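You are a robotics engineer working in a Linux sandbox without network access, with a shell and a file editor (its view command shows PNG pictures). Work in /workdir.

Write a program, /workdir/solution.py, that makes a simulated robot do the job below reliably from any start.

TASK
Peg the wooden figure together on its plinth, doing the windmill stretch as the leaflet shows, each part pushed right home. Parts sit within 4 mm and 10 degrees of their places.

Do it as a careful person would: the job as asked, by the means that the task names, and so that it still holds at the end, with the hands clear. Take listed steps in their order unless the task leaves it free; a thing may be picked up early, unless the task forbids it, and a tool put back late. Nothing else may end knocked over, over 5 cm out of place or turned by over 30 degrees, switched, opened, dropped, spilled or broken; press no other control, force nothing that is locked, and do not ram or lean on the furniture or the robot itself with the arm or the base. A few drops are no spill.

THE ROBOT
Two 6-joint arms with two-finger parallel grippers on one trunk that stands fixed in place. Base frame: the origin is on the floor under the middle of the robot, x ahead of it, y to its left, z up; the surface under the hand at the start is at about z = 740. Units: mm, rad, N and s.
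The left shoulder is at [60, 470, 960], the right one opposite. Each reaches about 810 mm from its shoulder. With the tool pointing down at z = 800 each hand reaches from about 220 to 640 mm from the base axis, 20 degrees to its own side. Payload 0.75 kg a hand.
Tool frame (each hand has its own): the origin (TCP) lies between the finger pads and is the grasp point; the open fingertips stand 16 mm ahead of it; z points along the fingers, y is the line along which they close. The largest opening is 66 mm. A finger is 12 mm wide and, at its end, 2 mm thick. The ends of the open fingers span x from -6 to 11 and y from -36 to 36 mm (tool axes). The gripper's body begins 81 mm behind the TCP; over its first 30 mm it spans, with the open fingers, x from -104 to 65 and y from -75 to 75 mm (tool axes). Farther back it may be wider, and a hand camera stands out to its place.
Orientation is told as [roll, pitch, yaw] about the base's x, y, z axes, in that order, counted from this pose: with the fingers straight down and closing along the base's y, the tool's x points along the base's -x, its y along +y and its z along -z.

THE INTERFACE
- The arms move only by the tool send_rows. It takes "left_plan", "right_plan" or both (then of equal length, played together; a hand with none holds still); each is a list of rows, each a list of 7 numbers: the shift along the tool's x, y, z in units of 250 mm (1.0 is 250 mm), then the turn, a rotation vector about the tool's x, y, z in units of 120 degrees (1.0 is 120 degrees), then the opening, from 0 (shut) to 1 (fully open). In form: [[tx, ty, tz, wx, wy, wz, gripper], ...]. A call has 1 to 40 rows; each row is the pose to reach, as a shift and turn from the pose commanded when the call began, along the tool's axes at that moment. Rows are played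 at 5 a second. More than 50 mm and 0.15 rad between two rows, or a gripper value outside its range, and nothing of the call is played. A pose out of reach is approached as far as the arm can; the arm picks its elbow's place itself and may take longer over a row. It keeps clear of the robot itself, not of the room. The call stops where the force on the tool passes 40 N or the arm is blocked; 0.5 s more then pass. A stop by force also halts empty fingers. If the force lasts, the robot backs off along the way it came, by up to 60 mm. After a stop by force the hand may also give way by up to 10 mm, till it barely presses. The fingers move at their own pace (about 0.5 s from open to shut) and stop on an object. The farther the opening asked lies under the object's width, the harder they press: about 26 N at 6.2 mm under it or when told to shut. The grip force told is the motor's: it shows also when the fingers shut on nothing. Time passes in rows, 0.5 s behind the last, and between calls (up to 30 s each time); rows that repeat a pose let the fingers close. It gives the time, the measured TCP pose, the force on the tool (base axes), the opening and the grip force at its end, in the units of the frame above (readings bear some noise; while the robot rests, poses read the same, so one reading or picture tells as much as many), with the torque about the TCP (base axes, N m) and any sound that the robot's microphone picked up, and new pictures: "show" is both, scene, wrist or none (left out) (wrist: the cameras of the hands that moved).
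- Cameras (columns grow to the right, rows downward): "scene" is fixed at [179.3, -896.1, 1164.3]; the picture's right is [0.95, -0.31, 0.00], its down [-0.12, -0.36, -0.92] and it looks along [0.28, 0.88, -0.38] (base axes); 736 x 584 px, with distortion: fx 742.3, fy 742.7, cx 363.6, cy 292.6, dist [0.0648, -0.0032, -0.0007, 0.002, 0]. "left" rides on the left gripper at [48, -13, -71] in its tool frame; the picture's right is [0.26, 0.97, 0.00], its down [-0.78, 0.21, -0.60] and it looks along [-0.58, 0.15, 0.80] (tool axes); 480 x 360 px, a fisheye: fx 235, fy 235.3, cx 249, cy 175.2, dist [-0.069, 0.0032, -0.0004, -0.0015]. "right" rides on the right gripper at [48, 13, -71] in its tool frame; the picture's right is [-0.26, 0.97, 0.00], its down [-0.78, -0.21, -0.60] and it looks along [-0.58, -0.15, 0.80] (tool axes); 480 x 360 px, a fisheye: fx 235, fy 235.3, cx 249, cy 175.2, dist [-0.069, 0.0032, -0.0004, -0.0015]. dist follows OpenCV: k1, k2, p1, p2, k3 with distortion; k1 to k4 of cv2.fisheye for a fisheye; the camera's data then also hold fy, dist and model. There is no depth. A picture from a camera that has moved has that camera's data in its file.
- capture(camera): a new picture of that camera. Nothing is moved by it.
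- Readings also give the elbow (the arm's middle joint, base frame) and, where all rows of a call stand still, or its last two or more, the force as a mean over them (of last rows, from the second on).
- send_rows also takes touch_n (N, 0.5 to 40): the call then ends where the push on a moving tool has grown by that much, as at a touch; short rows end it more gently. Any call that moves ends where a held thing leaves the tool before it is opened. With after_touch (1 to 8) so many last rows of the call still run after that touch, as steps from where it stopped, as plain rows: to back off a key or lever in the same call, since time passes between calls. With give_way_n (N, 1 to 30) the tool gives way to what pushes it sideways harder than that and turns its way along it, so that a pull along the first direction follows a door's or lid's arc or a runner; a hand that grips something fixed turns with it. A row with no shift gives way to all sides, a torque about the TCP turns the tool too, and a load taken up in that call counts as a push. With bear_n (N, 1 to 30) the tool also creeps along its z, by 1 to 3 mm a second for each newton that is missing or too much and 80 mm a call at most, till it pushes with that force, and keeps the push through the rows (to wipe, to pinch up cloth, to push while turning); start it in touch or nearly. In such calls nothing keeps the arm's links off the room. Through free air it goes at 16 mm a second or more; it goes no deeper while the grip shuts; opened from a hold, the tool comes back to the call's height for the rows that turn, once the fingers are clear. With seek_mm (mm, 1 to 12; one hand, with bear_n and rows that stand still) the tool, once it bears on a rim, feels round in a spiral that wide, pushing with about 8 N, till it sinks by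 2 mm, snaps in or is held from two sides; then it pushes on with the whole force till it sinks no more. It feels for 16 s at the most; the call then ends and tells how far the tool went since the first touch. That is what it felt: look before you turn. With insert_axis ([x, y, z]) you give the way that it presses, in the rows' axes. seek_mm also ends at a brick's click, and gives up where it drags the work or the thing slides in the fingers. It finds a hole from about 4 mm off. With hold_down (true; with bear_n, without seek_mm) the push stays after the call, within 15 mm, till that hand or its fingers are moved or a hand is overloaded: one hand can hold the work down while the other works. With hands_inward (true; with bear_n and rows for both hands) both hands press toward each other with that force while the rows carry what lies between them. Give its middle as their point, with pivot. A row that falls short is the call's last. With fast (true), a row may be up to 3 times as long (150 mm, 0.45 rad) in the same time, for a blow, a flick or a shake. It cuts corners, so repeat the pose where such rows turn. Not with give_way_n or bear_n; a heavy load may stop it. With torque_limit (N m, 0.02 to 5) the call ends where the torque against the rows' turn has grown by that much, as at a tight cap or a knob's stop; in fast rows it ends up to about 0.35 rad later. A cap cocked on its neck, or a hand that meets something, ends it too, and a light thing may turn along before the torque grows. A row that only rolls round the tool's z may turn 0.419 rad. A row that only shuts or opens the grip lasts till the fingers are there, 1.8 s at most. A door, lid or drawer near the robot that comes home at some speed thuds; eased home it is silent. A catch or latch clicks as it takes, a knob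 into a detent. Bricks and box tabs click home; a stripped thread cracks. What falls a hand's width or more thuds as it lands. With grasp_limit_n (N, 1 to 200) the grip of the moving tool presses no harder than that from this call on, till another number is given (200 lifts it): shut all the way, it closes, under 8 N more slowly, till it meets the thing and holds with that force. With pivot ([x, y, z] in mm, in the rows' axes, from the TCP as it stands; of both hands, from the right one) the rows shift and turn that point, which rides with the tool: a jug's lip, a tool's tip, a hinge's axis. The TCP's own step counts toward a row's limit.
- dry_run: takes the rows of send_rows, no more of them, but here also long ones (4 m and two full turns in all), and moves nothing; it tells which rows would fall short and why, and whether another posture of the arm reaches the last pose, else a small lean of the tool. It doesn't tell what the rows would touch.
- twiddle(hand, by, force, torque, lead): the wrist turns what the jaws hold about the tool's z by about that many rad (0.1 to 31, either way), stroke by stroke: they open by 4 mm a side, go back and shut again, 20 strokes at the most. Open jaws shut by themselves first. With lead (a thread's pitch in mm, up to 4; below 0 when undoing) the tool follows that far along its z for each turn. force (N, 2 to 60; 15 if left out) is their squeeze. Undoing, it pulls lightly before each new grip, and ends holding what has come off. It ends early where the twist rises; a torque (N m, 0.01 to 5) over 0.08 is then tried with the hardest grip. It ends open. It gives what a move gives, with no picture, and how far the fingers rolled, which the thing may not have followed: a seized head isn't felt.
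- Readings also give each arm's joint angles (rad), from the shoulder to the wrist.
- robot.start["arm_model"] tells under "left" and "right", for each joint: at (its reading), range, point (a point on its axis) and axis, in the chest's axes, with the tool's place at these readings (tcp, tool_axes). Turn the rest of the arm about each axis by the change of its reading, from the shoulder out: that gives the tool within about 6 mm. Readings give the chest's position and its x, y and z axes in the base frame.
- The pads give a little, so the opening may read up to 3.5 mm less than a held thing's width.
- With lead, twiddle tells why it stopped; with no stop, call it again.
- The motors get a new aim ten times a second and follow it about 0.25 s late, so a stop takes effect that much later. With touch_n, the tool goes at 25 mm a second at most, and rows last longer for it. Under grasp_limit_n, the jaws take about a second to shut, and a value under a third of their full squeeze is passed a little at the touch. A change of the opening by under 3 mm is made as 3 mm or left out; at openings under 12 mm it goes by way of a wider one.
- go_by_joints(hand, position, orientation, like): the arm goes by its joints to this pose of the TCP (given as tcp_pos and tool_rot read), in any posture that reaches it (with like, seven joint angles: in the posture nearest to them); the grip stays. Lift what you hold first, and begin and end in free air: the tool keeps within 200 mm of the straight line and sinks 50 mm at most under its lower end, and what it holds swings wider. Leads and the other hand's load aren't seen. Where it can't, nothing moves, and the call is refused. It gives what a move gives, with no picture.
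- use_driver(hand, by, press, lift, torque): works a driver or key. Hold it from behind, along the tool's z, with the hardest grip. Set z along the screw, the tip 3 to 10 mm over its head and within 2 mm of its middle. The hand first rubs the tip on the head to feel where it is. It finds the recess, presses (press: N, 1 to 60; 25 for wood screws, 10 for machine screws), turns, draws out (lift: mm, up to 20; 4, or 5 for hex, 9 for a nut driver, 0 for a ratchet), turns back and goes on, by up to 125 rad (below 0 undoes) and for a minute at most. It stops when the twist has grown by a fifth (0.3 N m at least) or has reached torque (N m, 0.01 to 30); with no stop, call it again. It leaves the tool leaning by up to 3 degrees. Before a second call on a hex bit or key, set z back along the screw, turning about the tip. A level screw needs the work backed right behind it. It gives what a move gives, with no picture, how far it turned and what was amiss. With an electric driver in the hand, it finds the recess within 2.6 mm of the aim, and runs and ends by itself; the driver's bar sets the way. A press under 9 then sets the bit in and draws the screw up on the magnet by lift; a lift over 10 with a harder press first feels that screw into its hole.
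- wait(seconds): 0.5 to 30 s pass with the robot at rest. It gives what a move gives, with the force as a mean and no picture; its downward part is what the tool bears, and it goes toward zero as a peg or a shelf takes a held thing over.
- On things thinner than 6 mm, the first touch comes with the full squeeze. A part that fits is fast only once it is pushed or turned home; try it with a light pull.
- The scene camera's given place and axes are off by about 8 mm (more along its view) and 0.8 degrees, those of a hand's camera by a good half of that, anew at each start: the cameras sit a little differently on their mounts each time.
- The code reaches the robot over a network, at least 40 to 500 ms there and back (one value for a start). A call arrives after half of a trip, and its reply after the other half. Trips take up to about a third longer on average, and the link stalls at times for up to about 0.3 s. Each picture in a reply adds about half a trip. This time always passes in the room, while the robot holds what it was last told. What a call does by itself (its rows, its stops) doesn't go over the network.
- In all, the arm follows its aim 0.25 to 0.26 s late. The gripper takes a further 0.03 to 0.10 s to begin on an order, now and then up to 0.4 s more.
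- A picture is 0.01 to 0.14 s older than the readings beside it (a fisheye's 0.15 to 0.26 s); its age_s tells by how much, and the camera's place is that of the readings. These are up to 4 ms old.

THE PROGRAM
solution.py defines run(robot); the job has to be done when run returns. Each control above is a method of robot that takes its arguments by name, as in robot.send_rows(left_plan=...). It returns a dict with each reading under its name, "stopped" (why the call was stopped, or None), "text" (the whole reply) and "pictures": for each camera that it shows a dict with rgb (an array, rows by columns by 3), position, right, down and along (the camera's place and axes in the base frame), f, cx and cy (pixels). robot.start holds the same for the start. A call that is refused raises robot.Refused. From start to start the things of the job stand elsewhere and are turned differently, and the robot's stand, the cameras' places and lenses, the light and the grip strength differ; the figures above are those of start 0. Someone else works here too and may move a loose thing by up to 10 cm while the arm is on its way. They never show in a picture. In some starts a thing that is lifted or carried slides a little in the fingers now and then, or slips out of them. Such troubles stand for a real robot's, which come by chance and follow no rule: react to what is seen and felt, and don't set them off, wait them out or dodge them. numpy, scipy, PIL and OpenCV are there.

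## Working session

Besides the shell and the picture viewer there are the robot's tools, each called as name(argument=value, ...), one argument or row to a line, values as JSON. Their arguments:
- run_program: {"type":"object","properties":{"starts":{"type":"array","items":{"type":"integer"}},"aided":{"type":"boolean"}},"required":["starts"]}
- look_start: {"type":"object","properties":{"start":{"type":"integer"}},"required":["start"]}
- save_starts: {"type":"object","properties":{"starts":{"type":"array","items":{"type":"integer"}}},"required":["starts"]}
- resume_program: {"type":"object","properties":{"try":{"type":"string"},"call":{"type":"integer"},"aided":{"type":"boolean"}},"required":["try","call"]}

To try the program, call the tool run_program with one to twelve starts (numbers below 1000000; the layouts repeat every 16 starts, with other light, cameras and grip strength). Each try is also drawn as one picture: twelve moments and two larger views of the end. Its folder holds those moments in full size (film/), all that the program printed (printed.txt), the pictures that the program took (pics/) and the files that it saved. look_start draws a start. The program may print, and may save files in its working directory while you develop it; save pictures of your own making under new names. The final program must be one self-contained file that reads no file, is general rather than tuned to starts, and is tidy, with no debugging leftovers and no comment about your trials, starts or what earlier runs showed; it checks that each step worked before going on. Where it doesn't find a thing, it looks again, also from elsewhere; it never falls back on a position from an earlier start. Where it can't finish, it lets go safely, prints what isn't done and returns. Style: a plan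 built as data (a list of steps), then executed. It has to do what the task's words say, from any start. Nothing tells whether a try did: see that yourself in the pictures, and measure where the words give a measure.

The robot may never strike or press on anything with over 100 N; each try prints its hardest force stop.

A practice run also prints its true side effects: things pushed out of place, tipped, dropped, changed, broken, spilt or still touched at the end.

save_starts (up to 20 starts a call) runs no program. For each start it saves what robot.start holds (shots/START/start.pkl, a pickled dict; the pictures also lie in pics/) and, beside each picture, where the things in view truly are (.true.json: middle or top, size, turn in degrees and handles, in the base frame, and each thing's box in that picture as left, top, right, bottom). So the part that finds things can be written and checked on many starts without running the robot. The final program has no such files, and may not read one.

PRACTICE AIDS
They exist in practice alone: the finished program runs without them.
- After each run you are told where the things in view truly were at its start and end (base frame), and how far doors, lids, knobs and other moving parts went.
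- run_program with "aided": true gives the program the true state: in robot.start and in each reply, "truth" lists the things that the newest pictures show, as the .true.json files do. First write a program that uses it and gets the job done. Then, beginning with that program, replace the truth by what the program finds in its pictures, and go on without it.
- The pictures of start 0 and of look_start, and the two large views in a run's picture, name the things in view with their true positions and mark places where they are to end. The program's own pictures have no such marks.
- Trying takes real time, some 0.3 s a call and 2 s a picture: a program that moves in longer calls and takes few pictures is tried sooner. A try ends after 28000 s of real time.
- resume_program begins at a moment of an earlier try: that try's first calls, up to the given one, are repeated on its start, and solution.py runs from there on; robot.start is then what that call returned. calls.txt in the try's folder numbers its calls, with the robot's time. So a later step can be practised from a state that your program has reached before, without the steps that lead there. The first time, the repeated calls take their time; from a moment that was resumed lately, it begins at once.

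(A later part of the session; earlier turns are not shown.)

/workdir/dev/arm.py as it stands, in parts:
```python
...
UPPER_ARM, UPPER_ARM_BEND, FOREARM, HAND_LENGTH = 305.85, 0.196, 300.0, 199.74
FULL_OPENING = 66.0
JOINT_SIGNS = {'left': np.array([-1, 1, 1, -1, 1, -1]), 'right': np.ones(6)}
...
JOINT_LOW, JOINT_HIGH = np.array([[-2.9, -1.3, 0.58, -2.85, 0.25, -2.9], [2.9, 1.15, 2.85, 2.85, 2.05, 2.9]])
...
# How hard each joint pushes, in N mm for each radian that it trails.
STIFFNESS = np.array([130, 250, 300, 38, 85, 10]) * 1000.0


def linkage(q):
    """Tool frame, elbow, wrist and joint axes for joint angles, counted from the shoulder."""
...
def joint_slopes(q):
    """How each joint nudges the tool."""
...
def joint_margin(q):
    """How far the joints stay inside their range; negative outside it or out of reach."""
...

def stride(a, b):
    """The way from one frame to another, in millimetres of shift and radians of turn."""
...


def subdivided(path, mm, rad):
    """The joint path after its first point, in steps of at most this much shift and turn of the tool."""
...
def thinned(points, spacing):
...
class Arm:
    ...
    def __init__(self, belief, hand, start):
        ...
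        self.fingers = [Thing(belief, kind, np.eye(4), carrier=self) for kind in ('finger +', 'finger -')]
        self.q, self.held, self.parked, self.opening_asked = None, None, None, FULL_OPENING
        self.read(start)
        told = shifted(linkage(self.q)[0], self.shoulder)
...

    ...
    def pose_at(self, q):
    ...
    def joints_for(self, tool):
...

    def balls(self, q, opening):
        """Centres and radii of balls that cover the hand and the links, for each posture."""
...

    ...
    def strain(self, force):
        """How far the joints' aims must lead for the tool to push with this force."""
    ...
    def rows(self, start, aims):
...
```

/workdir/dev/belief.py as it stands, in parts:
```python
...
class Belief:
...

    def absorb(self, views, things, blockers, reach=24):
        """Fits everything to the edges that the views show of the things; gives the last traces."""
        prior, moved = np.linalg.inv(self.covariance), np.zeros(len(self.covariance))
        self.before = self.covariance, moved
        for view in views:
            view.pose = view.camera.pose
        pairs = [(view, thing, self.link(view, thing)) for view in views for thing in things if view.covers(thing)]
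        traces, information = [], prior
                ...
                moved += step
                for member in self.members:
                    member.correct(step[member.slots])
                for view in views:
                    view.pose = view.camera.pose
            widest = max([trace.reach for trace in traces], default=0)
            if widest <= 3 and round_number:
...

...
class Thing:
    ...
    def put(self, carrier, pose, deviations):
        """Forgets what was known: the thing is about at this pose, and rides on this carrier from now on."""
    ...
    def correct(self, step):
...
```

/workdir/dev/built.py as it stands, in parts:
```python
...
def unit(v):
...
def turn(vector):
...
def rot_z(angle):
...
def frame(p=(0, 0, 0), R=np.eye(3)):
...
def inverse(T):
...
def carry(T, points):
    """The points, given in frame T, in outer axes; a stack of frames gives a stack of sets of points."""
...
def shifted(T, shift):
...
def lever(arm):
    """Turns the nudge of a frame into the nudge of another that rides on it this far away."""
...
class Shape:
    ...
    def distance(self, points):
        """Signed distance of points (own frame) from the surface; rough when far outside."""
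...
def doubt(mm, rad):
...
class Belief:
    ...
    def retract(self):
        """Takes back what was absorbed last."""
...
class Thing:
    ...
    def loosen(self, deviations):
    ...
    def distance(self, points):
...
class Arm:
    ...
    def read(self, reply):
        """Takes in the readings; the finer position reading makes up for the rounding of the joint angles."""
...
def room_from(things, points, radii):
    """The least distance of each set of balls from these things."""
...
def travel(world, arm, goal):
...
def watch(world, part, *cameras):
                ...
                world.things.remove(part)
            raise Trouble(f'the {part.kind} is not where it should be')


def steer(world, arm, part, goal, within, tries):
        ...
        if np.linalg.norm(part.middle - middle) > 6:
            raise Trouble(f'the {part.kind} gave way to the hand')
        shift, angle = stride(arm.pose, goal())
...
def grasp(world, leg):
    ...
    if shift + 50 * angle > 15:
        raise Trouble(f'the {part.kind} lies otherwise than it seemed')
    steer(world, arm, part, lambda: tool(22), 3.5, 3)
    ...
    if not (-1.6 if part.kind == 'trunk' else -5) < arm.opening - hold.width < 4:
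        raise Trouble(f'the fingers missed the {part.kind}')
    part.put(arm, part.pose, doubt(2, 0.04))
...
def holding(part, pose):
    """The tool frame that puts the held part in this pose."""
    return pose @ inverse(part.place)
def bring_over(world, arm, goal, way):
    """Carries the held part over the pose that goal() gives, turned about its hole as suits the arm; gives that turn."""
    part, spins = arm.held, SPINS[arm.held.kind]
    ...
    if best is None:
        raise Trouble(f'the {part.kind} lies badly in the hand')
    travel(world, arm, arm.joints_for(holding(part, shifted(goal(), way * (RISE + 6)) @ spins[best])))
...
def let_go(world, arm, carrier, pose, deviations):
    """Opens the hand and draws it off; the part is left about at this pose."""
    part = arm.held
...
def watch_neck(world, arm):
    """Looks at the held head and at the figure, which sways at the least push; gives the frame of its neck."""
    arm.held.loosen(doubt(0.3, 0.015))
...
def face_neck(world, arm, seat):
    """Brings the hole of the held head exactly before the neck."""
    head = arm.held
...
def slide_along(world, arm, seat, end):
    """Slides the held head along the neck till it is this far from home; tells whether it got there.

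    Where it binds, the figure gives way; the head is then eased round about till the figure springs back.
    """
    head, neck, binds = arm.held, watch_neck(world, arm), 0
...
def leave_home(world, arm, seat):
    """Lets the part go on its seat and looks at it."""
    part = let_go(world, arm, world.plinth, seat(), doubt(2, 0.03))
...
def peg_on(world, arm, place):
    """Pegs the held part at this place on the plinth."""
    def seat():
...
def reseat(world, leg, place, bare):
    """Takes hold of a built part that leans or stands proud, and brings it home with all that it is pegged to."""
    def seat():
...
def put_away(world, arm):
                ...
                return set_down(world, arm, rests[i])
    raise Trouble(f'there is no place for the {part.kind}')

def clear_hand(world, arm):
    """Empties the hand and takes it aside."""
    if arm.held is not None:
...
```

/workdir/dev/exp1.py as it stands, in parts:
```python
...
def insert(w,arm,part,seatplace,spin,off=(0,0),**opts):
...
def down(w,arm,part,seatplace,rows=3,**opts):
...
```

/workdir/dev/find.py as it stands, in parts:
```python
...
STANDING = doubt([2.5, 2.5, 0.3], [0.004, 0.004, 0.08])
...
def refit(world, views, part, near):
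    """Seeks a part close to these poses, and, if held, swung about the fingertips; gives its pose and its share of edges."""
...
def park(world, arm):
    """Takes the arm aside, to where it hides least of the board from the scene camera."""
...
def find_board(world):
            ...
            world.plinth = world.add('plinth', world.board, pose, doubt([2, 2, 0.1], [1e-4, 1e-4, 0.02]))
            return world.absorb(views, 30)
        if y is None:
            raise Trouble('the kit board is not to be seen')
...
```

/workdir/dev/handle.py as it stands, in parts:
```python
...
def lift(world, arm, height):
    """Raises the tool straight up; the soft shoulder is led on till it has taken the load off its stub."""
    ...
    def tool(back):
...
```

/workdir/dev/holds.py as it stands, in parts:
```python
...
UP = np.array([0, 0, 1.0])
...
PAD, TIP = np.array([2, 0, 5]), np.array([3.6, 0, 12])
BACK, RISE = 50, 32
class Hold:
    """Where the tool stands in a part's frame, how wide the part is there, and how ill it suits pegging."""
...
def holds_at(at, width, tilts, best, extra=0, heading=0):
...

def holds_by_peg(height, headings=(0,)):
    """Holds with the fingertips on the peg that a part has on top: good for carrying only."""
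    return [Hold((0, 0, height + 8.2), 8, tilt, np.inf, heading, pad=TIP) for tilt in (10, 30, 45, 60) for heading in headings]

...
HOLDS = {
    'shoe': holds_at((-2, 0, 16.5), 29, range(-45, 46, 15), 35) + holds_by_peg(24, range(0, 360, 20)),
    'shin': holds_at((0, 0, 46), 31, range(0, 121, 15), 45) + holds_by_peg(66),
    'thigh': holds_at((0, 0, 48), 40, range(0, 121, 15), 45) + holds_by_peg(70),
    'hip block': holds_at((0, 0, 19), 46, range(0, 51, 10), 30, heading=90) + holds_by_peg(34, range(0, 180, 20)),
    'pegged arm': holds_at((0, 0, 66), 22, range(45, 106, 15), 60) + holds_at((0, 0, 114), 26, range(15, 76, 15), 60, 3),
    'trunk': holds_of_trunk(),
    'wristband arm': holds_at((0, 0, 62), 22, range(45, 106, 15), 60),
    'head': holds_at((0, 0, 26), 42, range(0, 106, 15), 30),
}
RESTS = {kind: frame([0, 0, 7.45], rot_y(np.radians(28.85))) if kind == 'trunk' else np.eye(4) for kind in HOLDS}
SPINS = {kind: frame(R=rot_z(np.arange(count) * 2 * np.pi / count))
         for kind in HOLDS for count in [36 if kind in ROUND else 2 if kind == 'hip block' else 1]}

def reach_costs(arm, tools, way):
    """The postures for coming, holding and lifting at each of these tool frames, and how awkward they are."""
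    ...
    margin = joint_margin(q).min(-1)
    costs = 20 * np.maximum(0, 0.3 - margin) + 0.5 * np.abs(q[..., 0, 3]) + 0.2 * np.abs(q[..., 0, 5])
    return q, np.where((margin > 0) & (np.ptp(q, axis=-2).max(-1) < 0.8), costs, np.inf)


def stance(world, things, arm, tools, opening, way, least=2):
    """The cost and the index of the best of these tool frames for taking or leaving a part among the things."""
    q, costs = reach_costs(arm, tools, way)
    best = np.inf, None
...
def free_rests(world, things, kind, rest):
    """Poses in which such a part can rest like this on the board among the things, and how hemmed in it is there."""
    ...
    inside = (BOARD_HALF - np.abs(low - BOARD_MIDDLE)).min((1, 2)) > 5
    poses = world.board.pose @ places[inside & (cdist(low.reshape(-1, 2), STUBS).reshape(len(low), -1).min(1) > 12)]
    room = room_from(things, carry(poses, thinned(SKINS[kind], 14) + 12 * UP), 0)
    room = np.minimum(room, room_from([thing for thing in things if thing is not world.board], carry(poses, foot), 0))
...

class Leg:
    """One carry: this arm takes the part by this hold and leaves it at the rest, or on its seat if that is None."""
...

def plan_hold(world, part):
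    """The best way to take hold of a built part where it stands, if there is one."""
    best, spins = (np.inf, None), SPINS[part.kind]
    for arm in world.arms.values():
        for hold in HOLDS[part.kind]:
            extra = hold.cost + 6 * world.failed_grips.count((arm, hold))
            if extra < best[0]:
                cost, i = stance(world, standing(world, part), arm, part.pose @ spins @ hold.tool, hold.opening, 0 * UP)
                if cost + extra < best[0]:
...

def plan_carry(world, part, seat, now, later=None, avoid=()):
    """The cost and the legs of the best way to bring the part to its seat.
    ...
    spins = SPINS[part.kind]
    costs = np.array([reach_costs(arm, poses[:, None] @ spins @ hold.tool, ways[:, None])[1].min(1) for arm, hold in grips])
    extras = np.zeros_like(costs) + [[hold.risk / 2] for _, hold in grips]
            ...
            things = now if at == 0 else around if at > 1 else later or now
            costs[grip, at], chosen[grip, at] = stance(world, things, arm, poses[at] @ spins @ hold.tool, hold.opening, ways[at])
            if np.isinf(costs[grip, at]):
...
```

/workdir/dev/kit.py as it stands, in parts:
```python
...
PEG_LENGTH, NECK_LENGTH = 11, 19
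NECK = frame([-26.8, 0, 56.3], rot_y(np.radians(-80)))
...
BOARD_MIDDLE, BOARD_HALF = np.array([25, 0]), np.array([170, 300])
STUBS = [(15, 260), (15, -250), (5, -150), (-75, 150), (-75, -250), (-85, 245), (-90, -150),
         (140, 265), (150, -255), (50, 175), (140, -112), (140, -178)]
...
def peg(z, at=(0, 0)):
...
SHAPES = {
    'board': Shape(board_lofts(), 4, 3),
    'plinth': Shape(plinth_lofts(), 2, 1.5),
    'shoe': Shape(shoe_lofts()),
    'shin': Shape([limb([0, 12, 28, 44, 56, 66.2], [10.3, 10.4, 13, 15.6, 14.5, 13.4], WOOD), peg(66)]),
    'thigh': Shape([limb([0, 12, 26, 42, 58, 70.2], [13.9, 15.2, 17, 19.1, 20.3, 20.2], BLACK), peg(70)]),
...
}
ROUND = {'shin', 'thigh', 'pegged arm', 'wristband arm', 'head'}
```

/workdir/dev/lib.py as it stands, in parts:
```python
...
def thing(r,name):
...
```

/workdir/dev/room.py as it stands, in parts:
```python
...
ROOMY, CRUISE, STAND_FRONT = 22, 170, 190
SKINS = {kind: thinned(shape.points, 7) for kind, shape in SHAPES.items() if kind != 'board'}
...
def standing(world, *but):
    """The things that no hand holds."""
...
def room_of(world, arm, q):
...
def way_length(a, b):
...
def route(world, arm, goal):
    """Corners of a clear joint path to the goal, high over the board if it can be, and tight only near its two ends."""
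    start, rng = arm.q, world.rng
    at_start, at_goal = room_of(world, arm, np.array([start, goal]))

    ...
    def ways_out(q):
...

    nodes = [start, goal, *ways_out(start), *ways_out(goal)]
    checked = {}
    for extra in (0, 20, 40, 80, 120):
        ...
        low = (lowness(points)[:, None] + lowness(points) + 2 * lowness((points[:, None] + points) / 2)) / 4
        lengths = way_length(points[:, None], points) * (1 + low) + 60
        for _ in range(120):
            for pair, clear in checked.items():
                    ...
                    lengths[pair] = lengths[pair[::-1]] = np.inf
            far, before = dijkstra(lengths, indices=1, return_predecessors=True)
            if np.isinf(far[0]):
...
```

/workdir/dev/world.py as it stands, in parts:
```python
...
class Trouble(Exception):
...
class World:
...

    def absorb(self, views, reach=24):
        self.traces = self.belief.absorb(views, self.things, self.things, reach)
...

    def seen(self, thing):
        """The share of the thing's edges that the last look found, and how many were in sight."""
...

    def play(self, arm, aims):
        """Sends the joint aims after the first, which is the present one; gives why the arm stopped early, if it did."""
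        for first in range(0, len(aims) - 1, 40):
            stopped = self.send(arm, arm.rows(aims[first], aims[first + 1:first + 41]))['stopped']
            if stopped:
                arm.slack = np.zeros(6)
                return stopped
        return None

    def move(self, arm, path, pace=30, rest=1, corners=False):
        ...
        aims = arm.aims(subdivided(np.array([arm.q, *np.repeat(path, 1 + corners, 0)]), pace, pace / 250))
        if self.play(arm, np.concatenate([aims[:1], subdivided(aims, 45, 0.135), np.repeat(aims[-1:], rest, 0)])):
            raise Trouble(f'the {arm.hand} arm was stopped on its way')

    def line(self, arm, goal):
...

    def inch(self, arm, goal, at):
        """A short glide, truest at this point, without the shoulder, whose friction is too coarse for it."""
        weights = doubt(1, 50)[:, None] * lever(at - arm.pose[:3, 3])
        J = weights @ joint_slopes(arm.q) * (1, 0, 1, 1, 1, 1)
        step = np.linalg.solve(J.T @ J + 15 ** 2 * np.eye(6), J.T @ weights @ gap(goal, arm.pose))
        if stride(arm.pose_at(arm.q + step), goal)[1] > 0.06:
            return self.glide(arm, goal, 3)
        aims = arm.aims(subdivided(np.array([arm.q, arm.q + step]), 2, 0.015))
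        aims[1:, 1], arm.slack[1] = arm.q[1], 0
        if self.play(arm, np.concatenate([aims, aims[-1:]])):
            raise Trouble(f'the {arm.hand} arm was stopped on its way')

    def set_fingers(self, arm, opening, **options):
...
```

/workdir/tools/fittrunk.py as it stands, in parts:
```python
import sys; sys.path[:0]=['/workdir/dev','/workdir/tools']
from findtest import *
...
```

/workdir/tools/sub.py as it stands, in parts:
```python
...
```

```bash
cd /workdir && cp -r dev dev_028 && cat > /tmp/e1.py <<'EOF'
import sys; sys.path.insert(0,'/workdir/tools')
from sub import sub
sub('arm.py','''STIFFNESS = np.array([130, 250, 300, 38, 85, 10]) * 1000.0
''','''STIFFNESS = np.array([130, 250, 300, 38, 85, 10]) * 1000.0
# The weight moment, in N m, above which the shoulder hardly lifts.
LIFT_LIMIT = 11.3
''')
sub('arm.py','''def stride(a, b):''','''def overload(q, kind):
    """By how much the arm's weight, with such a part in the hand, passes what the shoulder lifts."""
    mass, slope = MASSES.get(kind, 0.05), q[..., 1] + q[..., 2]
    hand = np.sin(slope) * np.cos(q[..., 4]) + np.cos(slope) * np.sin(q[..., 4]) * np.cos(q[..., 3])
    moment = ((2.275 + mass) * UPPER_ARM * np.sin(q[..., 1] + UPPER_ARM_BEND) + (1.416 + mass) * FOREARM * np.sin(slope)
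              + (0.428 + mass) * HAND_LENGTH * hand)
    return np.maximum(0, 9.81e-3 * moment - LIFT_LIMIT)


def stride(a, b):''')
sub('kit.py','''ROUND = {''','''MASSES = {'trunk': 0.27}
# Where a part meets what it is put on, if not at its origin.
MOUTHS = {'trunk': (50, 0, 30)}
ROUND = {''')
sub('arm.py','''    def balls(self, q, opening):''','''    def joints_near(self, tool, shoulder, stiffness=15):
        """The posture with this shoulder angle that comes nearest to a tool frame, above all at the held part's hole."""
        at = np.zeros(3) if self.held is None else carry(self.held.place, MOUTHS.get(self.held.kind, (0, 0, 0)))
        q = np.r_[self.q[0], shoulder, self.q[2:]]
        for _ in range(4):
            pose = self.pose_at(q)
            weights = doubt(1, stiffness)[:, None] * lever(tool[:3, :3] @ at)
            J = weights @ joint_slopes(q + self.errors[:6]) * (1, 0, 1, 1, 1, 1)
            q = q + np.linalg.solve(J.T @ J + 10 ** 2 * np.eye(6), J.T @ weights @ gap(tool, pose))
        return q

    def balls(self, q, opening):''')
sub('world.py','''    def inch(self, arm, goal, at):
        """A short glide, truest at this point, without the shoulder, whose friction is too coarse for it."""
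        weights = doubt(1, 50)[:, None] * lever(at - arm.pose[:3, 3])
        J = weights @ joint_slopes(arm.q) * (1, 0, 1, 1, 1, 1)
        step = np.linalg.solve(J.T @ J + 15 ** 2 * np.eye(6), J.T @ weights @ gap(goal, arm.pose))
        if stride(arm.pose_at(arm.q + step), goal)[1] > 0.06:
            return self.glide(arm, goal, 3)
        aims = arm.aims(subdivided(np.array([arm.q, arm.q + step]), 2, 0.015))
        aims[1:, 1], arm.slack[1] = arm.q[1], 0
        if self.play(arm, np.concatenate([aims, aims[-1:]])):
            raise Trouble(f'the {arm.hand} arm was stopped on its way')
''','''    def inch(self, arm, goal, askew=0.06, stiffness=15):
        """A short glide without the shoulder, whose friction is too coarse for it; gives by how far each joint trails its aim.

        Where that would leave the tool more than askew radians off, the shoulder has to take part.
        """
        q = arm.joints_near(goal, arm.q[1], stiffness)
        if stride(arm.pose_at(q), goal)[1] > askew:
            self.glide(arm, goal, 3)
            return arm.slack
        aims = arm.aims(subdivided(np.array([arm.q, q]), 2, 0.015))
        aims[1:, 1], arm.slack[1] = arm.q[1], 0
        self.follow(arm, np.concatenate([aims, aims[-1:]]))
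        return aims[-1] - arm.q
''')
sub('world.py','''    def play(self, arm, aims):
        """Sends the joint aims after the first, which is the present one; gives why the arm stopped early, if it did."""
        for first in range(0, len(aims) - 1, 40):
            stopped = self.send(arm, arm.rows(aims[first], aims[first + 1:first + 41]))['stopped']
            if stopped:
                arm.slack = np.zeros(6)
                return stopped
        return None
''','''    def follow(self, arm, aims):
        """Sends the joint aims after the first, which is the present one."""
        for first in range(0, len(aims) - 1, 40):
            stopped = self.send(arm, arm.rows(aims[first], aims[first + 1:first + 41]))['stopped']
            if stopped:
                arm.slack = np.zeros(6)
                raise Trouble(f'the {arm.hand} arm stopped: {stopped}')
''')
sub('world.py','''        if self.play(arm, np.concatenate([aims[:1], subdivided(aims, 45, 0.135), np.repeat(aims[-1:], rest, 0)])):
            raise Trouble(f'the {arm.hand} arm was stopped on its way')
''','''        self.follow(arm, np.concatenate([aims[:1], subdivided(aims, 45, 0.135), np.repeat(aims[-1:], rest, 0)]))
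''')
# routes
sub('room.py','''    nodes = [start, goal, *ways_out(start), *ways_out(goal)]
''','''    def tucked(q):
        """Postures near q, with the same shoulder angle, in which the shoulder can lift."""
        near = np.clip(q + rng.normal(size=(600, 6)) * (0.05, 0, 0.25, 0.7, 0.5, 0.1), JOINT_LOW, JOINT_HIGH)
        near = near[np.argsort(way_length(near, q) + 4000 * overload(near, kind))[:150]]
        return near[room_of(world, arm, near) > ROOMY][:15]

    def toil(a, b):
        return 20000 * np.max([overload(q, kind) for q in (a + 0 * b, (a + b) / 2, b + 0 * a)], 0) * ((a - b)[..., 1] > 0.01)

    nodes = [start, goal, *ways_out(start), *ways_out(goal)]
    for end in (start, goal):
        if overload(end, kind) > 0:
            nodes.extend(tucked(end))
''')
sub('room.py','''    start, rng = arm.q, world.rng
''','''    start, rng, kind = arm.q, world.rng, arm.held and arm.held.kind
''')
sub('room.py','''        lengths = way_length(points[:, None], points) * (1 + low) + 60
''','''        lengths = way_length(points[:, None], points) * (1 + low) + toil(points[:, None], points) + 60
''')
sub('room.py','dijkstra(lengths, indices=1','dijkstra(lengths.T, indices=1')
sub('room.py','''    """Corners of a clear joint path to the goal, high over the board if it can be, and tight only near its two ends."""''',
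'''    """Corners of a clear joint path to the goal: high if it can be, tight only near its ends, and easy on the shoulder."""''')
# planner
sub('holds.py','def reach_costs(arm, tools, way):','def reach_costs(arm, kind, tools, way):')
sub('holds.py','''    costs = 20 * np.maximum(0, 0.3 - margin) + 0.5 * np.abs(q[..., 0, 3]) + 0.2 * np.abs(q[..., 0, 5])
''','''    costs = (20 * np.maximum(0, 0.3 - margin) + 0.5 * np.abs(q[..., 0, 3]) + 0.2 * np.abs(q[..., 0, 5])
             + 10 * overload(q[..., 2, :], kind))
''')
sub('holds.py','def stance(world, things, arm, tools, opening, way, least=2):','def stance(world, things, arm, kind, tools, opening, way, least=2):')
sub('holds.py','q, costs = reach_costs(arm, tools, way)','q, costs = reach_costs(arm, kind, tools, way)')
sub('holds.py','stance(world, standing(world, part), arm, part.pose @ spins','stance(world, standing(world, part), arm, part.kind, part.pose @ spins')
sub('holds.py','''    costs = np.array([reach_costs(arm, poses[:, None] @ spins @ hold.tool, ways[:, None])[1].min(1) for arm, hold in grips])''',
'''    costs = np.array([reach_costs(arm, part.kind, poses[:, None] @ spins @ hold.tool, ways[:, None])[1].min(1)
                      for arm, hold in grips])''')
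sub('holds.py','''            costs[grip, at], chosen[grip, at] = stance(world, things, arm, poses[at] @ spins @ hold.tool, hold.opening, ways[at])''',
'''            tools = poses[at] @ spins @ hold.tool
            costs[grip, at], chosen[grip, at] = stance(world, things, arm, part.kind, tools, hold.opening, ways[at])''')
sub('holds.py','''    poses = world.board.pose @ places[inside & (cdist(low.reshape(-1, 2), STUBS).reshape(len(low), -1).min(1) > 12)]
''','''    off_stubs = SHAPES[kind].distance(carry(inverse(places), np.c_[STUBS, np.full(len(STUBS), 5)])).min(1) > 10
    poses = world.board.pose @ places[inside & off_stubs]
''')
EOF
python3 /tmp/e1.py; grep -n "play(\|stance(\|reach_costs(\|inch(" dev/handle.py dev/job.py dev/find.py
```

```text
dev/handle.py:41:        if world.play(arm, np.concatenate([aims, aims[-1:], aims[-1:]])):
dev/handle.py:91:    _, best = stance(world, standing(world), arm, holding(part, goal() @ spins), arm.opening + 12, way, -1.5)
dev/handle.py:121:        if world.play(arm, np.concatenate([aims, subdivided(np.array([aims[-1], lead]), 4, 0.02), [lead] * 3])):
dev/handle.py:129:    world.play(arm, np.concatenate([aims, subdivided(np.array([lead, eased]), 8, 0.04), [eased]]))
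dev/handle.py:205:        world.inch(arm, holding(head, goal), head.pose[:3, 3])
dev/handle.py:219:        world.inch(arm, holding(head, seat() @ frame([*(line + easing), depth])), head.pose[:3, 3])
dev/handle.py:288:        for i in np.argsort(reach_costs(arm, tools, UP)[1].min(1) + hemmed)[:200]:
dev/handle.py:289:            if stance(world, standing(world), arm, tools[i], arm.opening + 16, UP)[0] < 9:
dev/find.py:159:    if isinstance(part.carrier, Arm):
```

```bash
cd /workdir && cat > dev/handle.py <<'EOF'
from find import *

# ---------------------------------------------------------------- taking and setting down


def watch(world, part, *cameras):
    """Looks at the part, and seeks it close by if it is not where it was believed to be; tells whether it was seen."""
    views = world.look(*cameras)
    share, count = world.seen(part)
    if share > 0.4 or count <= 10:
        return True
    pose, found = refit(world, views, part, [part.pose])
    if found < max(0.33, share + 0.1):
        return share > 0.25
    world.belief.retract()
    part.put(part.carrier, pose, doubt(2, 0.04))
    world.absorb(views)
    return True


def expect(world, part, *cameras):
    if not watch(world, part, *cameras):
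        if part.carrier is world.board:
            world.things.remove(part)
        raise Trouble(f'the {part.kind} is not where it should be')


def steer(world, arm, part, goal, within, tries):
    """Goes to the tool frame that goal() gives, looking and correcting till it is this near."""
    for attempt in range(tries):
        middle = part.middle
        if attempt:
            world.inch(arm, goal(), 0.035)
        else:
            world.glide(arm, goal(), 8)
        expect(world, part, arm.hand)
        if np.linalg.norm(part.middle - middle) > 6:
            raise Trouble(f'the {part.kind} gave way to the hand')
        shift, angle = stride(arm.pose, goal())
        if shift + 30 * angle < within:
            break


def grasp(world, leg):
    arm, hold, part = leg.arm, leg.hold, leg.part

    def tool(back):
        return part.pose @ leg.spin @ hold.tool @ frame([0, 0, -back])

    park(world, world.other(arm))
    arm.opening_asked = hold.opening
    planned = tool(BACK)
    travel(world, arm, arm.joints_for(planned))
    part.loosen(doubt([1.5, 1.5, 0.3], [0.01, 0.01, 0.04]))
    expect(world, part, arm.hand)
    shift, angle = stride(planned, tool(BACK))
    if shift + 50 * angle > 15:
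        raise Trouble(f'the {part.kind} lies otherwise than it seemed')
    steer(world, arm, part, lambda: tool(22), 3.5, 3)
    steer(world, arm, part, lambda: tool(0), 1.8, 4)
    world.set_fingers(arm, 0)
    world.set_fingers(arm, 0)
    if not (-1.6 if hold.width > 60 else -5) < arm.opening - hold.width < 4:
        raise Trouble(f'the fingers missed the {part.kind}')
    arm.held, arm.taken_from = part, part.carrier
    part.put(arm, part.pose, doubt(2, 0.04))
    expect(world, part, arm.hand)


def lift(world, arm, way=UP):
    """Draws the held part straight off what it stands on."""
    start = arm.pose
    for far in (3, 7, 12):
        world.inch(arm, shifted(start, far * way))
    arm.taken_from = None
    world.inch(arm, shifted(start, RISE * way), np.inf if overload(arm.q, arm.held.kind) else 0)


def take(world, leg):
    """Grasps the part and lifts it till it hangs free, also if it swings in the fingers."""
    arm, part = leg.arm, leg.part
    grasp(world, leg)
    lift(world, arm)
    for _ in range(7):
        part.loosen(doubt(1.5, 0.04))
        watch(world, part, arm.hand)
        if carry(part.pose, SKINS[part.kind])[:, 2].min() > world.board.pose[2, 3] + 10:
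            break
        world.glide(arm, shifted(arm.pose, 20 * UP), 6)


def holding(part, pose):
    """The tool frame that puts the held part in this pose."""
    return pose @ inverse(part.place)


def mouth_from(part, pose):
    """Where the part's mouth is, counted from where it would be in this pose."""
    return carry(part.pose - pose, mouth_of(part.kind))


def bring_over(world, arm, goal, way):
    """Carries the held part over the pose that goal() gives, turned about its hole as suits the arm; gives that turn."""
    part, spins = arm.held, SPINS[arm.held.kind]
    _, best = stance(world, standing(world), arm, part.kind, holding(part, goal() @ spins), arm.opening + 12, way, lenient=True)
    if best is None:
        raise Trouble(f'the {part.kind} lies badly in the hand')
    travel(world, arm, arm.joints_for(holding(part, shifted(goal(), way * (RISE + 6)) @ spins[best])))
    part.loosen(doubt(2, 0.05))
    watch(world, part, arm.hand, 'scene')
    return spins[best]


def hover(world, arm, pose, within):
    """Inches the held part to the pose till the readings put it there."""
    for _ in range(4):
        miss = mouth_from(arm.held, pose)
        if np.linalg.norm(miss * (1, 1, 0.4)) < within and stride(arm.held.pose, pose)[1] < 0.04:
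            break
        world.inch(arm, holding(arm.held, pose))


def line_up(world, arm, goal, height, within):
    """Brings the held part to this height over the pose that goal() gives; tells whether it was seen there.

    The shoulder is set first, well above, to the angle that it should have where the part touches down.
    """
    part = arm.held

    def tool(above):
        return holding(part, shifted(goal(), (height + above) * UP))

    for attempt in range(6):
        askew = stride(arm.pose_at(arm.joints_near(tool(-3), arm.q[1])), tool(-3))[1] > 0.012 * (1 + attempt ** 2 / 4)
        if askew:
            world.move(arm, [arm.joints_near(tool(8), world.line(arm, tool(-3))[-1, 1])], 6)
        else:
            hover(world, arm, shifted(goal(), (height + 1.5) * UP), 2 * within)
        before = mouth_from(part, goal())
        part.loosen(doubt(0.4, 0.008))
        seen = watch(world, part, arm.hand, 'scene')
        if not askew and np.linalg.norm(mouth_from(part, goal()) - before) < 2 * within:
            break
    hover(world, arm, shifted(goal(), height * UP), within)
    return seen


def lower(world, arm, pose, heights):
    """Inches the held part down to these heights over the pose, till something stops it; gives the height reached."""
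    for height in heights:
        lead = world.inch(arm, holding(arm.held, shifted(pose, height * UP)))
        reached = mouth_from(arm.held, pose)[2]
        if reached > height + 2.3:
            arm.slack = lead
            break
    return reached


def let_go(world, arm, carrier, pose, deviations):
    """Opens the hand and draws it off; the part is left about at this pose."""
    part, wide = arm.held, arm.opening > 60
    world.set_fingers(arm, arm.opening + 16)
    part.put(carrier, pose, deviations)
    arm.held = arm.taken_from = None
    if wide:
        # The fingers barely clear the trunk, and the figure would follow the least sideways drag.
        narrower = shifted(arm.pose, -5 * pose[:3, 0])
        world.inch(arm, shifted(narrower, 3 * UP))
        world.inch(arm, shifted(narrower, 12 * UP))
        world.glide(arm, shifted(narrower, BACK * UP), 6)
    else:
        world.glide(arm, arm.pose @ frame([0, 0, -BACK]))
    return part


def set_down(world, arm, pose):
    place = inverse(world.board.pose) @ pose
    place = place @ bring_over(world, arm, lambda: world.board.pose @ place, UP)
    line_up(world, arm, lambda: world.board.pose @ place, 6, 1.5)
    lower(world, arm, world.board.pose @ place, (2, -1, -3))
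    place[:2, 3] = (inverse(world.board.pose) @ arm.held.pose)[:2, 3]
    part = let_go(world, arm, world.board, world.board.pose @ place, STANDING if place[2, 2] > 0.99 else doubt(2, 0.04))
    expect(world, part, arm.hand)


def put_away(world, arm):
    """Sets the held part down on a free spot: as it should stand, or as nearly so as the hand can, to tip over by itself."""
    part, things = arm.held, standing(world)
    pointing = holding(part, RESTS[part.kind])[:3, 2]
    for angle in np.arange(0, np.arccos(-pointing[2]) + 0.3, 0.3):
        rest = frame(R=turn(angle * unit(np.cross(UP, pointing)))) @ RESTS[part.kind]
        rests, hemmed = free_rests(world, things, part.kind, shifted(rest, -carry(rest, part.shape.points)[:, 2].min() * UP))
        if angle:
            hemmed += falling_risk(world, things, carry(rests, part.shape.centre), part.shape.radius)
        tools = holding(part, rests[:, None] @ SPINS[part.kind])
        costs = reach_costs(arm, part.kind, tools, UP)[1].min(1, initial=np.inf) + hemmed
        for i in np.argsort(costs)[:min(200, np.isfinite(costs).sum())]:
            if stance(world, things, arm, part.kind, tools[i], arm.opening + 16, UP)[0] < 12:
                return set_down(world, arm, rests[i])
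    raise Trouble(f'there is no place for the {part.kind}')


def clear_hand(world, arm):
    """Empties the hand and takes it aside."""
    part = arm.held
    if part is not None:
        world.set_fingers(arm, 0)
        if arm.opening < EMPTY:
            world.things.remove(part)
            arm.held = arm.taken_from = None
        elif arm.taken_from is not None:
            let_go(world, arm, arm.taken_from, part.pose, doubt(2, 0.04))
        else:
            if room_from(standing(world), carry(part.pose, SKINS[part.kind]), 0) < 8:
                on_neck = part.kind == 'head' and part.middle[2] > world.board.pose[2, 3] + 150
                lift(world, arm, part.pose[:3, 2] if on_neck else UP)
            put_away(world, arm)
    if arm.opening_asked == 0:
        world.set_fingers(arm, arm.opening + 24)
    if room_of(world, arm, arm.q[None])[0] < 15:
        back_off(world, arm)
    park(world, arm)


def back_off(world, arm):
    """Draws the empty hand out of a tight place, straight back if that is clear."""
    ways = unit([-arm.pose[:3, 2], UP - arm.pose[:3, 2], UP])
    postures = arm.joints_for(shifted(arm.pose, ways[:, None] * np.linspace(8, BACK, 4)[:, None]))
    rooms = [room_of(world, arm, q).mean() if joint_margin(q).min() > -0.1 else -np.inf for q in postures]
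    best = np.argmax(np.array(rooms) + (4, 2, 0))
    if np.isfinite(rooms[best]):
        world.move(arm, postures[best], 8)
        world.look(arm.hand, 'scene')


# ---------------------------------------------------------------- pegging


def nearest_spin(kind, pose, seat):
    """The seat, turned about its peg as such a part in this pose is, as far as it may be turned."""
    seats = seat @ SPINS[kind]
    return seats[np.argmax((seats[:, :3, :3] * pose[:3, :3]).sum((1, 2)))]


def off_seat(kind, pose, seat):
    """How far the holes of such a part stand proud of their pegs' feet, how far aside, and by how many radians it leans."""
    place = inverse(nearest_spin(kind, pose, seat)) @ pose
    shifts = carry(place, HOLES[kind]) - HOLES[kind]
    return shifts[:, 2].max(), np.linalg.norm(shifts[:, :2], axis=1).max(), np.linalg.norm(place[:2, 2])


def is_home(kind, pose, seat):
    proud, aside, lean = off_seat(kind, pose, seat)
    return abs(proud) < 3 and aside < 3.5 and lean < 0.11


def next_aim(misses):
    """Where a peg most likely stands, counted from where it is seen, after the hole has missed it at these points."""
    spots = np.mgrid[-3:3.1:0.25, -3:3.1:0.25].reshape(2, -1).T

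    def catches(points):
        return 0.85 * np.exp(-(cdist(np.reshape(points, (-1, 2)), spots) / 1.1) ** 4)

    odds = np.exp(-np.square(spots).sum(1) / 2.5) * np.prod(1 - catches(misses), 0)
    return np.r_[spots[np.argmax(catches(spots) @ odds)], 0]


def push_home(world, arm, seat, aim=0):
    """Lowers the held part along its peg, presses it down and eases off; tells whether it is home."""
    part = arm.held
    lower(world, arm, shifted(seat(), aim), (3, 0, -1.5))
    eased = arm.q + arm.slack
    world.follow(arm, eased + np.array([0, 2, 4, 4, 4, 0, 0])[:, None] * arm.strain(-UP))
    part.loosen(doubt(1.5, 0.04))
    world.plinth.loosen(doubt([0.3, 0.3, 0], [0, 0, 0.002]))
    expect(world, part, arm.hand, 'scene')
    proud, aside, _ = off_seat(part.kind, part.pose, seat())
    return proud < 4 and aside < 5


def draw_up(world, arm, seat):
    """Draws the held part up till it is clear of its peg."""
    part = arm.held
    start, proud = part.pose, min(PEG_LENGTH, mouth_from(part, seat())[2])
    for far in np.arange(PEG_LENGTH + 4 - proud, 0, -5)[::-1]:
        world.inch(arm, holding(part, shifted(start, far * UP)))
    arm.taken_from = None


def fit_upright(world, arm, seat):
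    """Feels for the upright peg with light touches, and pushes the held part home on it."""
    part, misses = arm.held, []
    for _ in range(12):
        aim = next_aim(misses)
        if not line_up(world, arm, lambda: shifted(seat(), aim), PEG_LENGTH + 2.5, 0.5):
            raise Trouble(f'the {part.kind} is not to be seen in the hand')
        entered = lower(world, arm, shifted(seat(), aim), [PEG_LENGTH - 5]) < PEG_LENGTH - 2.3
        misses.append(mouth_from(part, seat())[:2])
        if entered and push_home(world, arm, seat, aim):
            return
        draw_up(world, arm, seat)
    raise Trouble(f'the {part.kind} does not go on')


def watch_neck(world, arm):
    """Looks at the held head and at the figure, which sways at the least push; gives the frame of its neck."""
    arm.held.loosen(doubt(0.3, 0.015))
    for part in world.figure():
        if part.kind != 'shoe':
            part.loosen(doubt([2, 1, 0.3], 0.006 if part.kind in ('trunk', 'wristband arm') else 0.02))
    expect(world, arm.held, arm.hand, 'scene')
    return next(part.pose @ NECK for part in world.figure() if part.kind == 'trunk')


def face_neck(world, arm, seat):
    """Brings the hole of the held head exactly before the neck."""
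    head = arm.held
    world.glide(arm, holding(head, seat() @ frame([0, 0, NECK_LENGTH + 8])), 6)
    for _ in range(7):
        neck = watch_neck(world, arm)
        proud, aside, _ = off_seat('head', head.pose, neck)
        if aside < 0.7 and proud < NECK_LENGTH + 5.5:
            break
        world.inch(arm, holding(head, frame(carry(neck, [0, 0, NECK_LENGTH + 3]), seat()[:3, :3])), 0.06, 40)


def slide_along(world, arm, seat, end):
    """Slides the held head along the neck till it is this far from home; tells whether it got there.

    Where it binds, the figure gives way; the head is then eased round about till the figure springs back.
    """
    head, neck, binds = arm.held, watch_neck(world, arm), 0
    proud = off_seat('head', head.pose, neck)[0]
    way, line = np.sign(end - proud), (inverse(seat()) @ neck)[:2, 3] * (proud > NECK_LENGTH)
    for _ in range(22):
        easing = rot_z(2.4 * binds - 2.4)[:2, :2] @ (inverse(seat()[:3, :3]) @ UP)[:2] * min(binds, 1 + binds / 12)
        depth = way * min(way * off_seat('head', head.pose, seat())[0] + 4, way * proud + 7, way * end + 2)
        world.inch(arm, holding(head, seat() @ frame([*(line + easing), depth])), 0.06, 40)
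        neck = watch_neck(world, arm)
        before, proud = proud, off_seat('head', head.pose, neck)[0]
        if way * (end - proud) < 0.6 or (way * (end - proud) < 1.6 and binds > 1):
            return True
        binds = binds + 1 if way * (proud - before) < 1 else 0
    return False


def draw_off_neck(world, arm, seat):
    slide_along(world, arm, seat, NECK_LENGTH + 3)
    arm.taken_from = None


def fit_head(world, arm, seat):
    for _ in range(3):
        face_neck(world, arm, seat)
        if slide_along(world, arm, seat, 0):
            return
        draw_off_neck(world, arm, seat)
    raise Trouble('the head does not go on')


def leave_home(world, arm, seat):
    """Lets the part go on its seat and looks at it."""
    part = let_go(world, arm, world.plinth, seat(), doubt(2, 0.03))
    expect(world, part, arm.hand, 'scene')
    if is_home(part.kind, part.pose, seat()):
        part.put(world.plinth, seat(), doubt(0.3, 0.004) * (1 + 3 * (part.kind == 'head')))


def peg_on(world, arm, place):
    """Pegs the held part at this place on the plinth."""
    def seat():
        return world.plinth.pose @ place

    place = place @ bring_over(world, arm, seat, seat()[:3, 2])
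    follow_plinth(world)
    (fit_head if arm.held.kind == 'head' else fit_upright)(world, arm, seat)
    leave_home(world, arm, seat)


def reseat(world, leg, place, bare):
    """Takes hold of a built part that leans or stands proud, and brings it home with all that it is pegged to."""
    def seat():
        return world.plinth.pose @ place

    arm, part = leg.arm, leg.part
    grasp(world, leg)
    place = inverse(world.plinth.pose) @ nearest_spin(part.kind, part.pose, seat())
    if part.kind == 'head':
        home, draw_off = slide_along(world, arm, seat, 0), draw_off_neck
    else:
        world.glide(arm, holding(part, shifted(seat(), max(0, mouth_from(part, seat())[2]) * UP)), 3)
        home, draw_off = push_home(world, arm, seat), draw_up
    if home or not bare:
        leave_home(world, arm, seat)
    else:
        draw_off(world, arm, seat)
        peg_on(world, arm, place)
EOF
cat > /tmp/e2.py <<'EOF'
import sys; sys.path.insert(0,'/workdir/tools')
from sub import sub
sub('kit.py','''MASSES = {'trunk': 0.27}
# Where a part meets what it is put on, if not at its origin.
MOUTHS = {'trunk': (50, 0, 30)}
ROUND = {'shin', 'thigh', 'pegged arm', 'wristband arm', 'head'}
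''','''ROUND = {'shin', 'thigh', 'pegged arm', 'wristband arm', 'head'}
MASSES = {'trunk': 0.27}
HOLES = {kind: np.array({'hip block': [(0, 33, 0), (0, -33, 0)], 'trunk': [(0, 0, 0), (100, 0, 60)]}.get(kind, [(0, 0, 0)]))
         for kind in SHAPES}


def mouth_of(kind):
    """Where such a part meets its pegs, in its own frame."""
    return HOLES[kind].mean(0)
''')
sub('arm.py','MOUTHS.get(self.held.kind, (0, 0, 0))','mouth_of(self.held.kind)')
sub('arm.py','FULL_OPENING = 66.0','FULL_OPENING, EMPTY = 66.0, 3.0')
sub('arm.py','''        self.q, self.held, self.parked, self.opening_asked = None, None, None, FULL_OPENING
''','''        self.q, self.parked, self.opening_asked = None, None, FULL_OPENING
        # The part in the fingers, and what it still stands on.
        self.held = self.taken_from = None
''')
sub('world.py','def inch(self, arm, goal, askew=0.06, stiffness=15):','def inch(self, arm, goal, askew=np.inf, stiffness=15):')
sub('world.py','''                raise Trouble(f'the {arm.hand} arm stopped: {stopped}')
''','''                raise Trouble(f'the {arm.hand} arm stopped: {stopped}')
            if arm.held is not None and arm.opening < EMPTY:
                raise Trouble(f'the {arm.held.kind} has left the fingers')
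''')
sub('holds.py','def reach_costs(arm, kind, tools, way):','def reach_costs(arm, kind, tools, way, lenient=False):')
sub('holds.py','np.where((margin > 0) & (np.ptp','np.where((margin > -0.08 * lenient) & (np.ptp')
sub('holds.py','tools, opening, way, least=2):','tools, opening, way, lenient=False):')
sub('holds.py','''    q, costs = reach_costs(arm, kind, tools, way)
    best = np.inf, None
''','''    q, costs = reach_costs(arm, kind, tools, way, lenient)
    best, least = (np.inf, None), -3 if lenient else 2
''')
sub('holds.py','''class Leg:''','''def falling_risk(world, things, points, radius):
    """How likely a part of this size that tips over at each of these points is to hit something or leave the board."""
    edge = (BOARD_HALF - np.abs(carry(inverse(world.board.pose), points)[:, :2] - BOARD_MIDDLE)).min(1)
    others = np.concatenate([carry(thing.pose, thinned(SKINS[thing.kind], 20)) for thing in things if thing is not world.board])
    return np.maximum(0, 40 + radius - np.minimum(edge, cdist(points[:, :2], others[:, :2]).min(1))) / 5


class Leg:''')
sub('holds.py','''def holds_by_peg(height, headings=(0,)):''','''def holds_by_peg(height, headings=(0,), tilts=(10, 30, 45, 60)):''')
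sub('holds.py','for tilt in (10, 30, 45, 60) for heading in headings]','for tilt in tilts for heading in headings]')
sub('holds.py','''RESTS = {''','''# Holds that only serve to turn over a part that has fallen.
AROUND = range(0, 360, 15)
RIGHTING_HOLDS = {kind: list(holds) for kind, holds in HOLDS.items()}
RIGHTING_HOLDS['shoe'] += holds_at((-2, 0, 12), 29, range(60, 301, 20), 0) + holds_by_peg(24, AROUND, (75, 90, 105, 120))
RIGHTING_HOLDS['hip block'] += (holds_at((0, 0, 15), 46, range(60, 181, 15), 0, heading=90)
                                + holds_by_peg(34, AROUND[:12], (75, 90, 105)))
RIGHTING_HOLDS['trunk'] += holds_by_peg(106, AROUND, (30, 50, 70, 90)) + [
    Hold((0, 0, 8), 33, tilt, np.inf, heading, pad=TIP) for tilt in (120, 140, 160, 180) for heading in AROUND[::2]]
RESTS = {''')
sub('holds.py','''def plan_hold(world, part):
    """The best way to take hold of a built part where it stands, if there is one."""
    best, spins = (np.inf, None), SPINS[part.kind]
    for arm in world.arms.values():
        for hold in HOLDS[part.kind]:
            extra = hold.cost + 6 * world.failed_grips.count((arm, hold))
''','''def plan_hold(world, part, holds, rate):
    """The best way to take the part where it is, by one of these holds as rate() prices them, if there is one."""
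    best, spins = (np.inf, None), SPINS[part.kind]
    for hold in sorted(holds, key=rate):
        for arm in world.arms.values():
            extra = rate(hold) + 6 * world.failed_grips.count((arm, hold))
''')
sub('holds.py','''                cost, i = stance(world, standing(world, part), arm, part.kind, part.pose @ spins @ hold.tool, hold.opening, 0 * UP)
''','''                tools, way = part.pose @ spins @ hold.tool, UP * (part.carrier is world.board)
                cost, i = stance(world, standing(world, part), arm, part.kind, tools, hold.opening, way)
''')
sub('holds.py','''def plan_carry(''','''def plan_righting(world, part):
    """A way to take a fallen part so that the hand can turn it as nearly upright as may be, if there is one."""
    def rate(hold):
        return 8 * max(0.9, np.arccos(-(RESTS[part.kind] @ hold.tool)[2, 2])) + hold.risk / 2

    return plan_hold(world, part, RIGHTING_HOLDS[part.kind], rate)


def plan_carry(''')
EOF
python3 /tmp/e2.py
```

```text
(no output)
```

```bash
cd /workdir && cat > /tmp/e3.py <<'EOF'
import sys; sys.path.insert(0,'/workdir/tools')
from sub import sub
sub('belief.py','''    def absorb(self, views, things, blockers, reach=24):
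        """Fits everything to the edges that the views show of the things; gives the last traces."""
        prior, moved = np.linalg.inv(self.covariance), np.zeros(len(self.covariance))
        self.before = self.covariance, moved
        for view in views:
            view.pose = view.camera.pose
''','''    def correct(self, step, views=()):
        for member in self.members:
            member.correct(step[member.slots])
        for view in views:
            view.pose = view.camera.pose

    def absorb(self, views, things, blockers, reach=24, guess=0):
        """Fits everything to the edges that the views show of the things, from a guess at the errors; gives the last traces."""
        prior, moved = np.linalg.inv(self.covariance), np.zeros(len(self.covariance)) + guess
        self.before = self.covariance, moved
        self.correct(moved, views)
''')
sub('belief.py','''                for member in self.members:
                    member.correct(step[member.slots])
                for view in views:
                    view.pose = view.camera.pose
            widest''','''                self.correct(step, views)
            widest''')
sub('belief.py','''        for member in self.members:
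            member.correct(-moved[member.slots])
''','''        self.correct(-moved)
''')
s=open('/workdir/dev/world.py').read()
a=s.index('    def absorb(self, views, reach=24):'); b=s.index('    def seen(self, thing):')
s=s[:a]+'''    def coarse_guess(self, view):
        """The errors with which the board's green and the plinth's black mat best fill their places in the view."""
        things, eye, covariance = (self.board, self.plinth), view.pose[:3, 3], self.belief.covariance
        link = np.concatenate([self.belief.link(view, thing) for thing in things])
        variances, ways = np.linalg.eigh(link @ covariance @ link.T)
        ways, deviations = ways[:, variances > 1e-7], np.sqrt(variances[variances > 1e-7])
        rows, columns = (7 * index for index in np.nonzero(view.clear[::7, ::7]))
        rays, gains = view.rays(np.c_[columns, rows]).astype(np.float32), 2 * view.chance[:, rows, columns] - 1

        def covered(index, draws, height, middle, half):
            pose, steps = things[index].pose, (draws * deviations @ ways.T)[:, 6 * index:6 * index + 6]
            back = inverse(frame(pose[:3, 3] + steps[:, :3], Rotation.from_rotvec(steps[:, 3:]).as_matrix() @ pose[:3, :3]))
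            start, way = carry(back, eye).astype(np.float32)[..., None], back[:, :3, :3].astype(np.float32) @ rays.T
            spots = start[:, :2] + way[:, :2] * (height - start[:, 2:]) / np.minimum(way[:, 2:], -1e-3)
            return (np.abs(spots[:, 0] - middle[0]) < half[0]) & (np.abs(spots[:, 1] - middle[1]) < half[1])

        draws = np.zeros((1, len(deviations)))
        for size in (1.1, 0.6, 0.4, 0.25, 0.15, 0.1, 0.06, 0.03):
            more = np.repeat(draws, 400 // len(draws), 0)
            draws = np.concatenate([draws, more + size * self.rng.normal(size=more.shape)])
            green = covered(0, draws, 0, BOARD_MIDDLE, BOARD_HALF) & ~covered(1, draws, 8, (0, 0), (97, 77))
            fits = green @ gains[GREEN] + covered(1, draws, 18, (0, 0), (85, 65)) @ gains[BLACK] - np.square(draws).sum(1)
            draws = draws[np.argsort(-fits)[:10]]
        return covariance @ link.T @ ways @ (draws[0] / deviations)

    def absorb(self, views):
        """Corrects the belief by the views; one in which the plinth may lie far off is first fitted by colours."""
        link = self.belief.link(views[0], self.plinth)[:3]
        scatter = np.sqrt(np.trace(link @ self.belief.covariance @ link.T)) / np.linalg.norm(self.plinth.middle - views[0].pose[:3, 3])
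        reach, guess = (10, self.coarse_guess(views[0])) if scatter * views[0].focal[0] > 8 else (24, 0)
        self.traces = self.belief.absorb(views, self.things, self.things, reach, guess)
        return views

    def look(self, *names):
        self.board.loosen(doubt([0.05, 0.05, 0], [0, 0, 1e-4]))
        return self.absorb([self.view(name) for name in names])

'''+s[b:]
open('/workdir/dev/world.py','w').write(s)
sub('find.py','''            return world.absorb(views, 30)
''','''            return world.absorb(views[-1:])
''')
EOF
python3 /tmp/e3.py; ls runs/028_start35 runs/028_start33 | head -50; ls -la runs/*/views.pkl | awk '{print $5/1e6, $9}'
```

```text
runs/028_start33:
calls.txt
ck_018.pkl
ck_057.pkl
ck_090.pkl
ck_131.pkl
ck_161.pkl
ck_202.pkl
ck_233.pkl
ck_266.pkl
ck_301.pkl
ck_381.pkl
ck_457.pkl
ck_503.pkl
ck_547.pkl
ck_578.pkl
ck_612.pkl
ck_644.pkl
ck_707.pkl
ck_714.pkl
ck_724.pkl
ck_734.pkl
ck_744.pkl
ck_754.pkl
ck_766.pkl
ck_776.pkl
ck_786.pkl
ck_796.pkl
ck_803.pkl
ck_813.pkl
ck_823.pkl
ck_833.pkl
ck_840.pkl
ck_847.pkl
film
film.png
log.pkl
notes.txt
ov
pics
printed.txt
solution.py
views.pkl

runs/028_start35:
calls.txt
film
film.png
notes.txt
ov
3.8006 runs/013_start11/views.pkl
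4.34884 runs/013_start14/views.pkl
4.23164 runs/013_start3/views.pkl
3.76151 runs/013_start7/views.pkl
3.92003 runs/014_start16/views.pkl
4.02494 runs/014_start18/views.pkl
4.17002 runs/014_start20/views.pkl
3.99178 runs/014_start24/views.pkl
66.5989 runs/015_start18/views.pkl
53.4972 runs/015_start24/views.pkl
68.8033 runs/016_start18/views.pkl
65.0027 runs/016_start24/views.pkl
9.34622 runs/017_start18/views.pkl
11.9505 runs/018_start21/views.pkl
9.7597 runs/018_start37/views.pkl
9.59971 runs/019_start21/views.pkl
41.8859 runs/019_start37/views.pkl
61.9662 runs/020_start18/views.pkl
1.76704 runs/021_start18/views.pkl
19.7125 runs/022_start18/views.pkl
45.0333 runs/023_start18/views.pkl
15.8387 runs/024_start18/views.pkl
16.9276 runs/025_start18/views.pkl
47.4698 runs/026_start18/views.pkl
31.9455 runs/027_start18/views.pkl
103.582 runs/028_start32/views.pkl
171.925 runs/028_start33/views.pkl
103.858 runs/028_start34/views.pkl
152.51 runs/028_start36/views.pkl
124.356 runs/028_start38/views.pkl
186.251 runs/028_start39/views.pkl
92.468 runs/028_start40/views.pkl
5e-06 runs/029_start39/views.pkl
5e-06 runs/030_start33/views.pkl
5e-06 runs/031_start39/views.pkl
```

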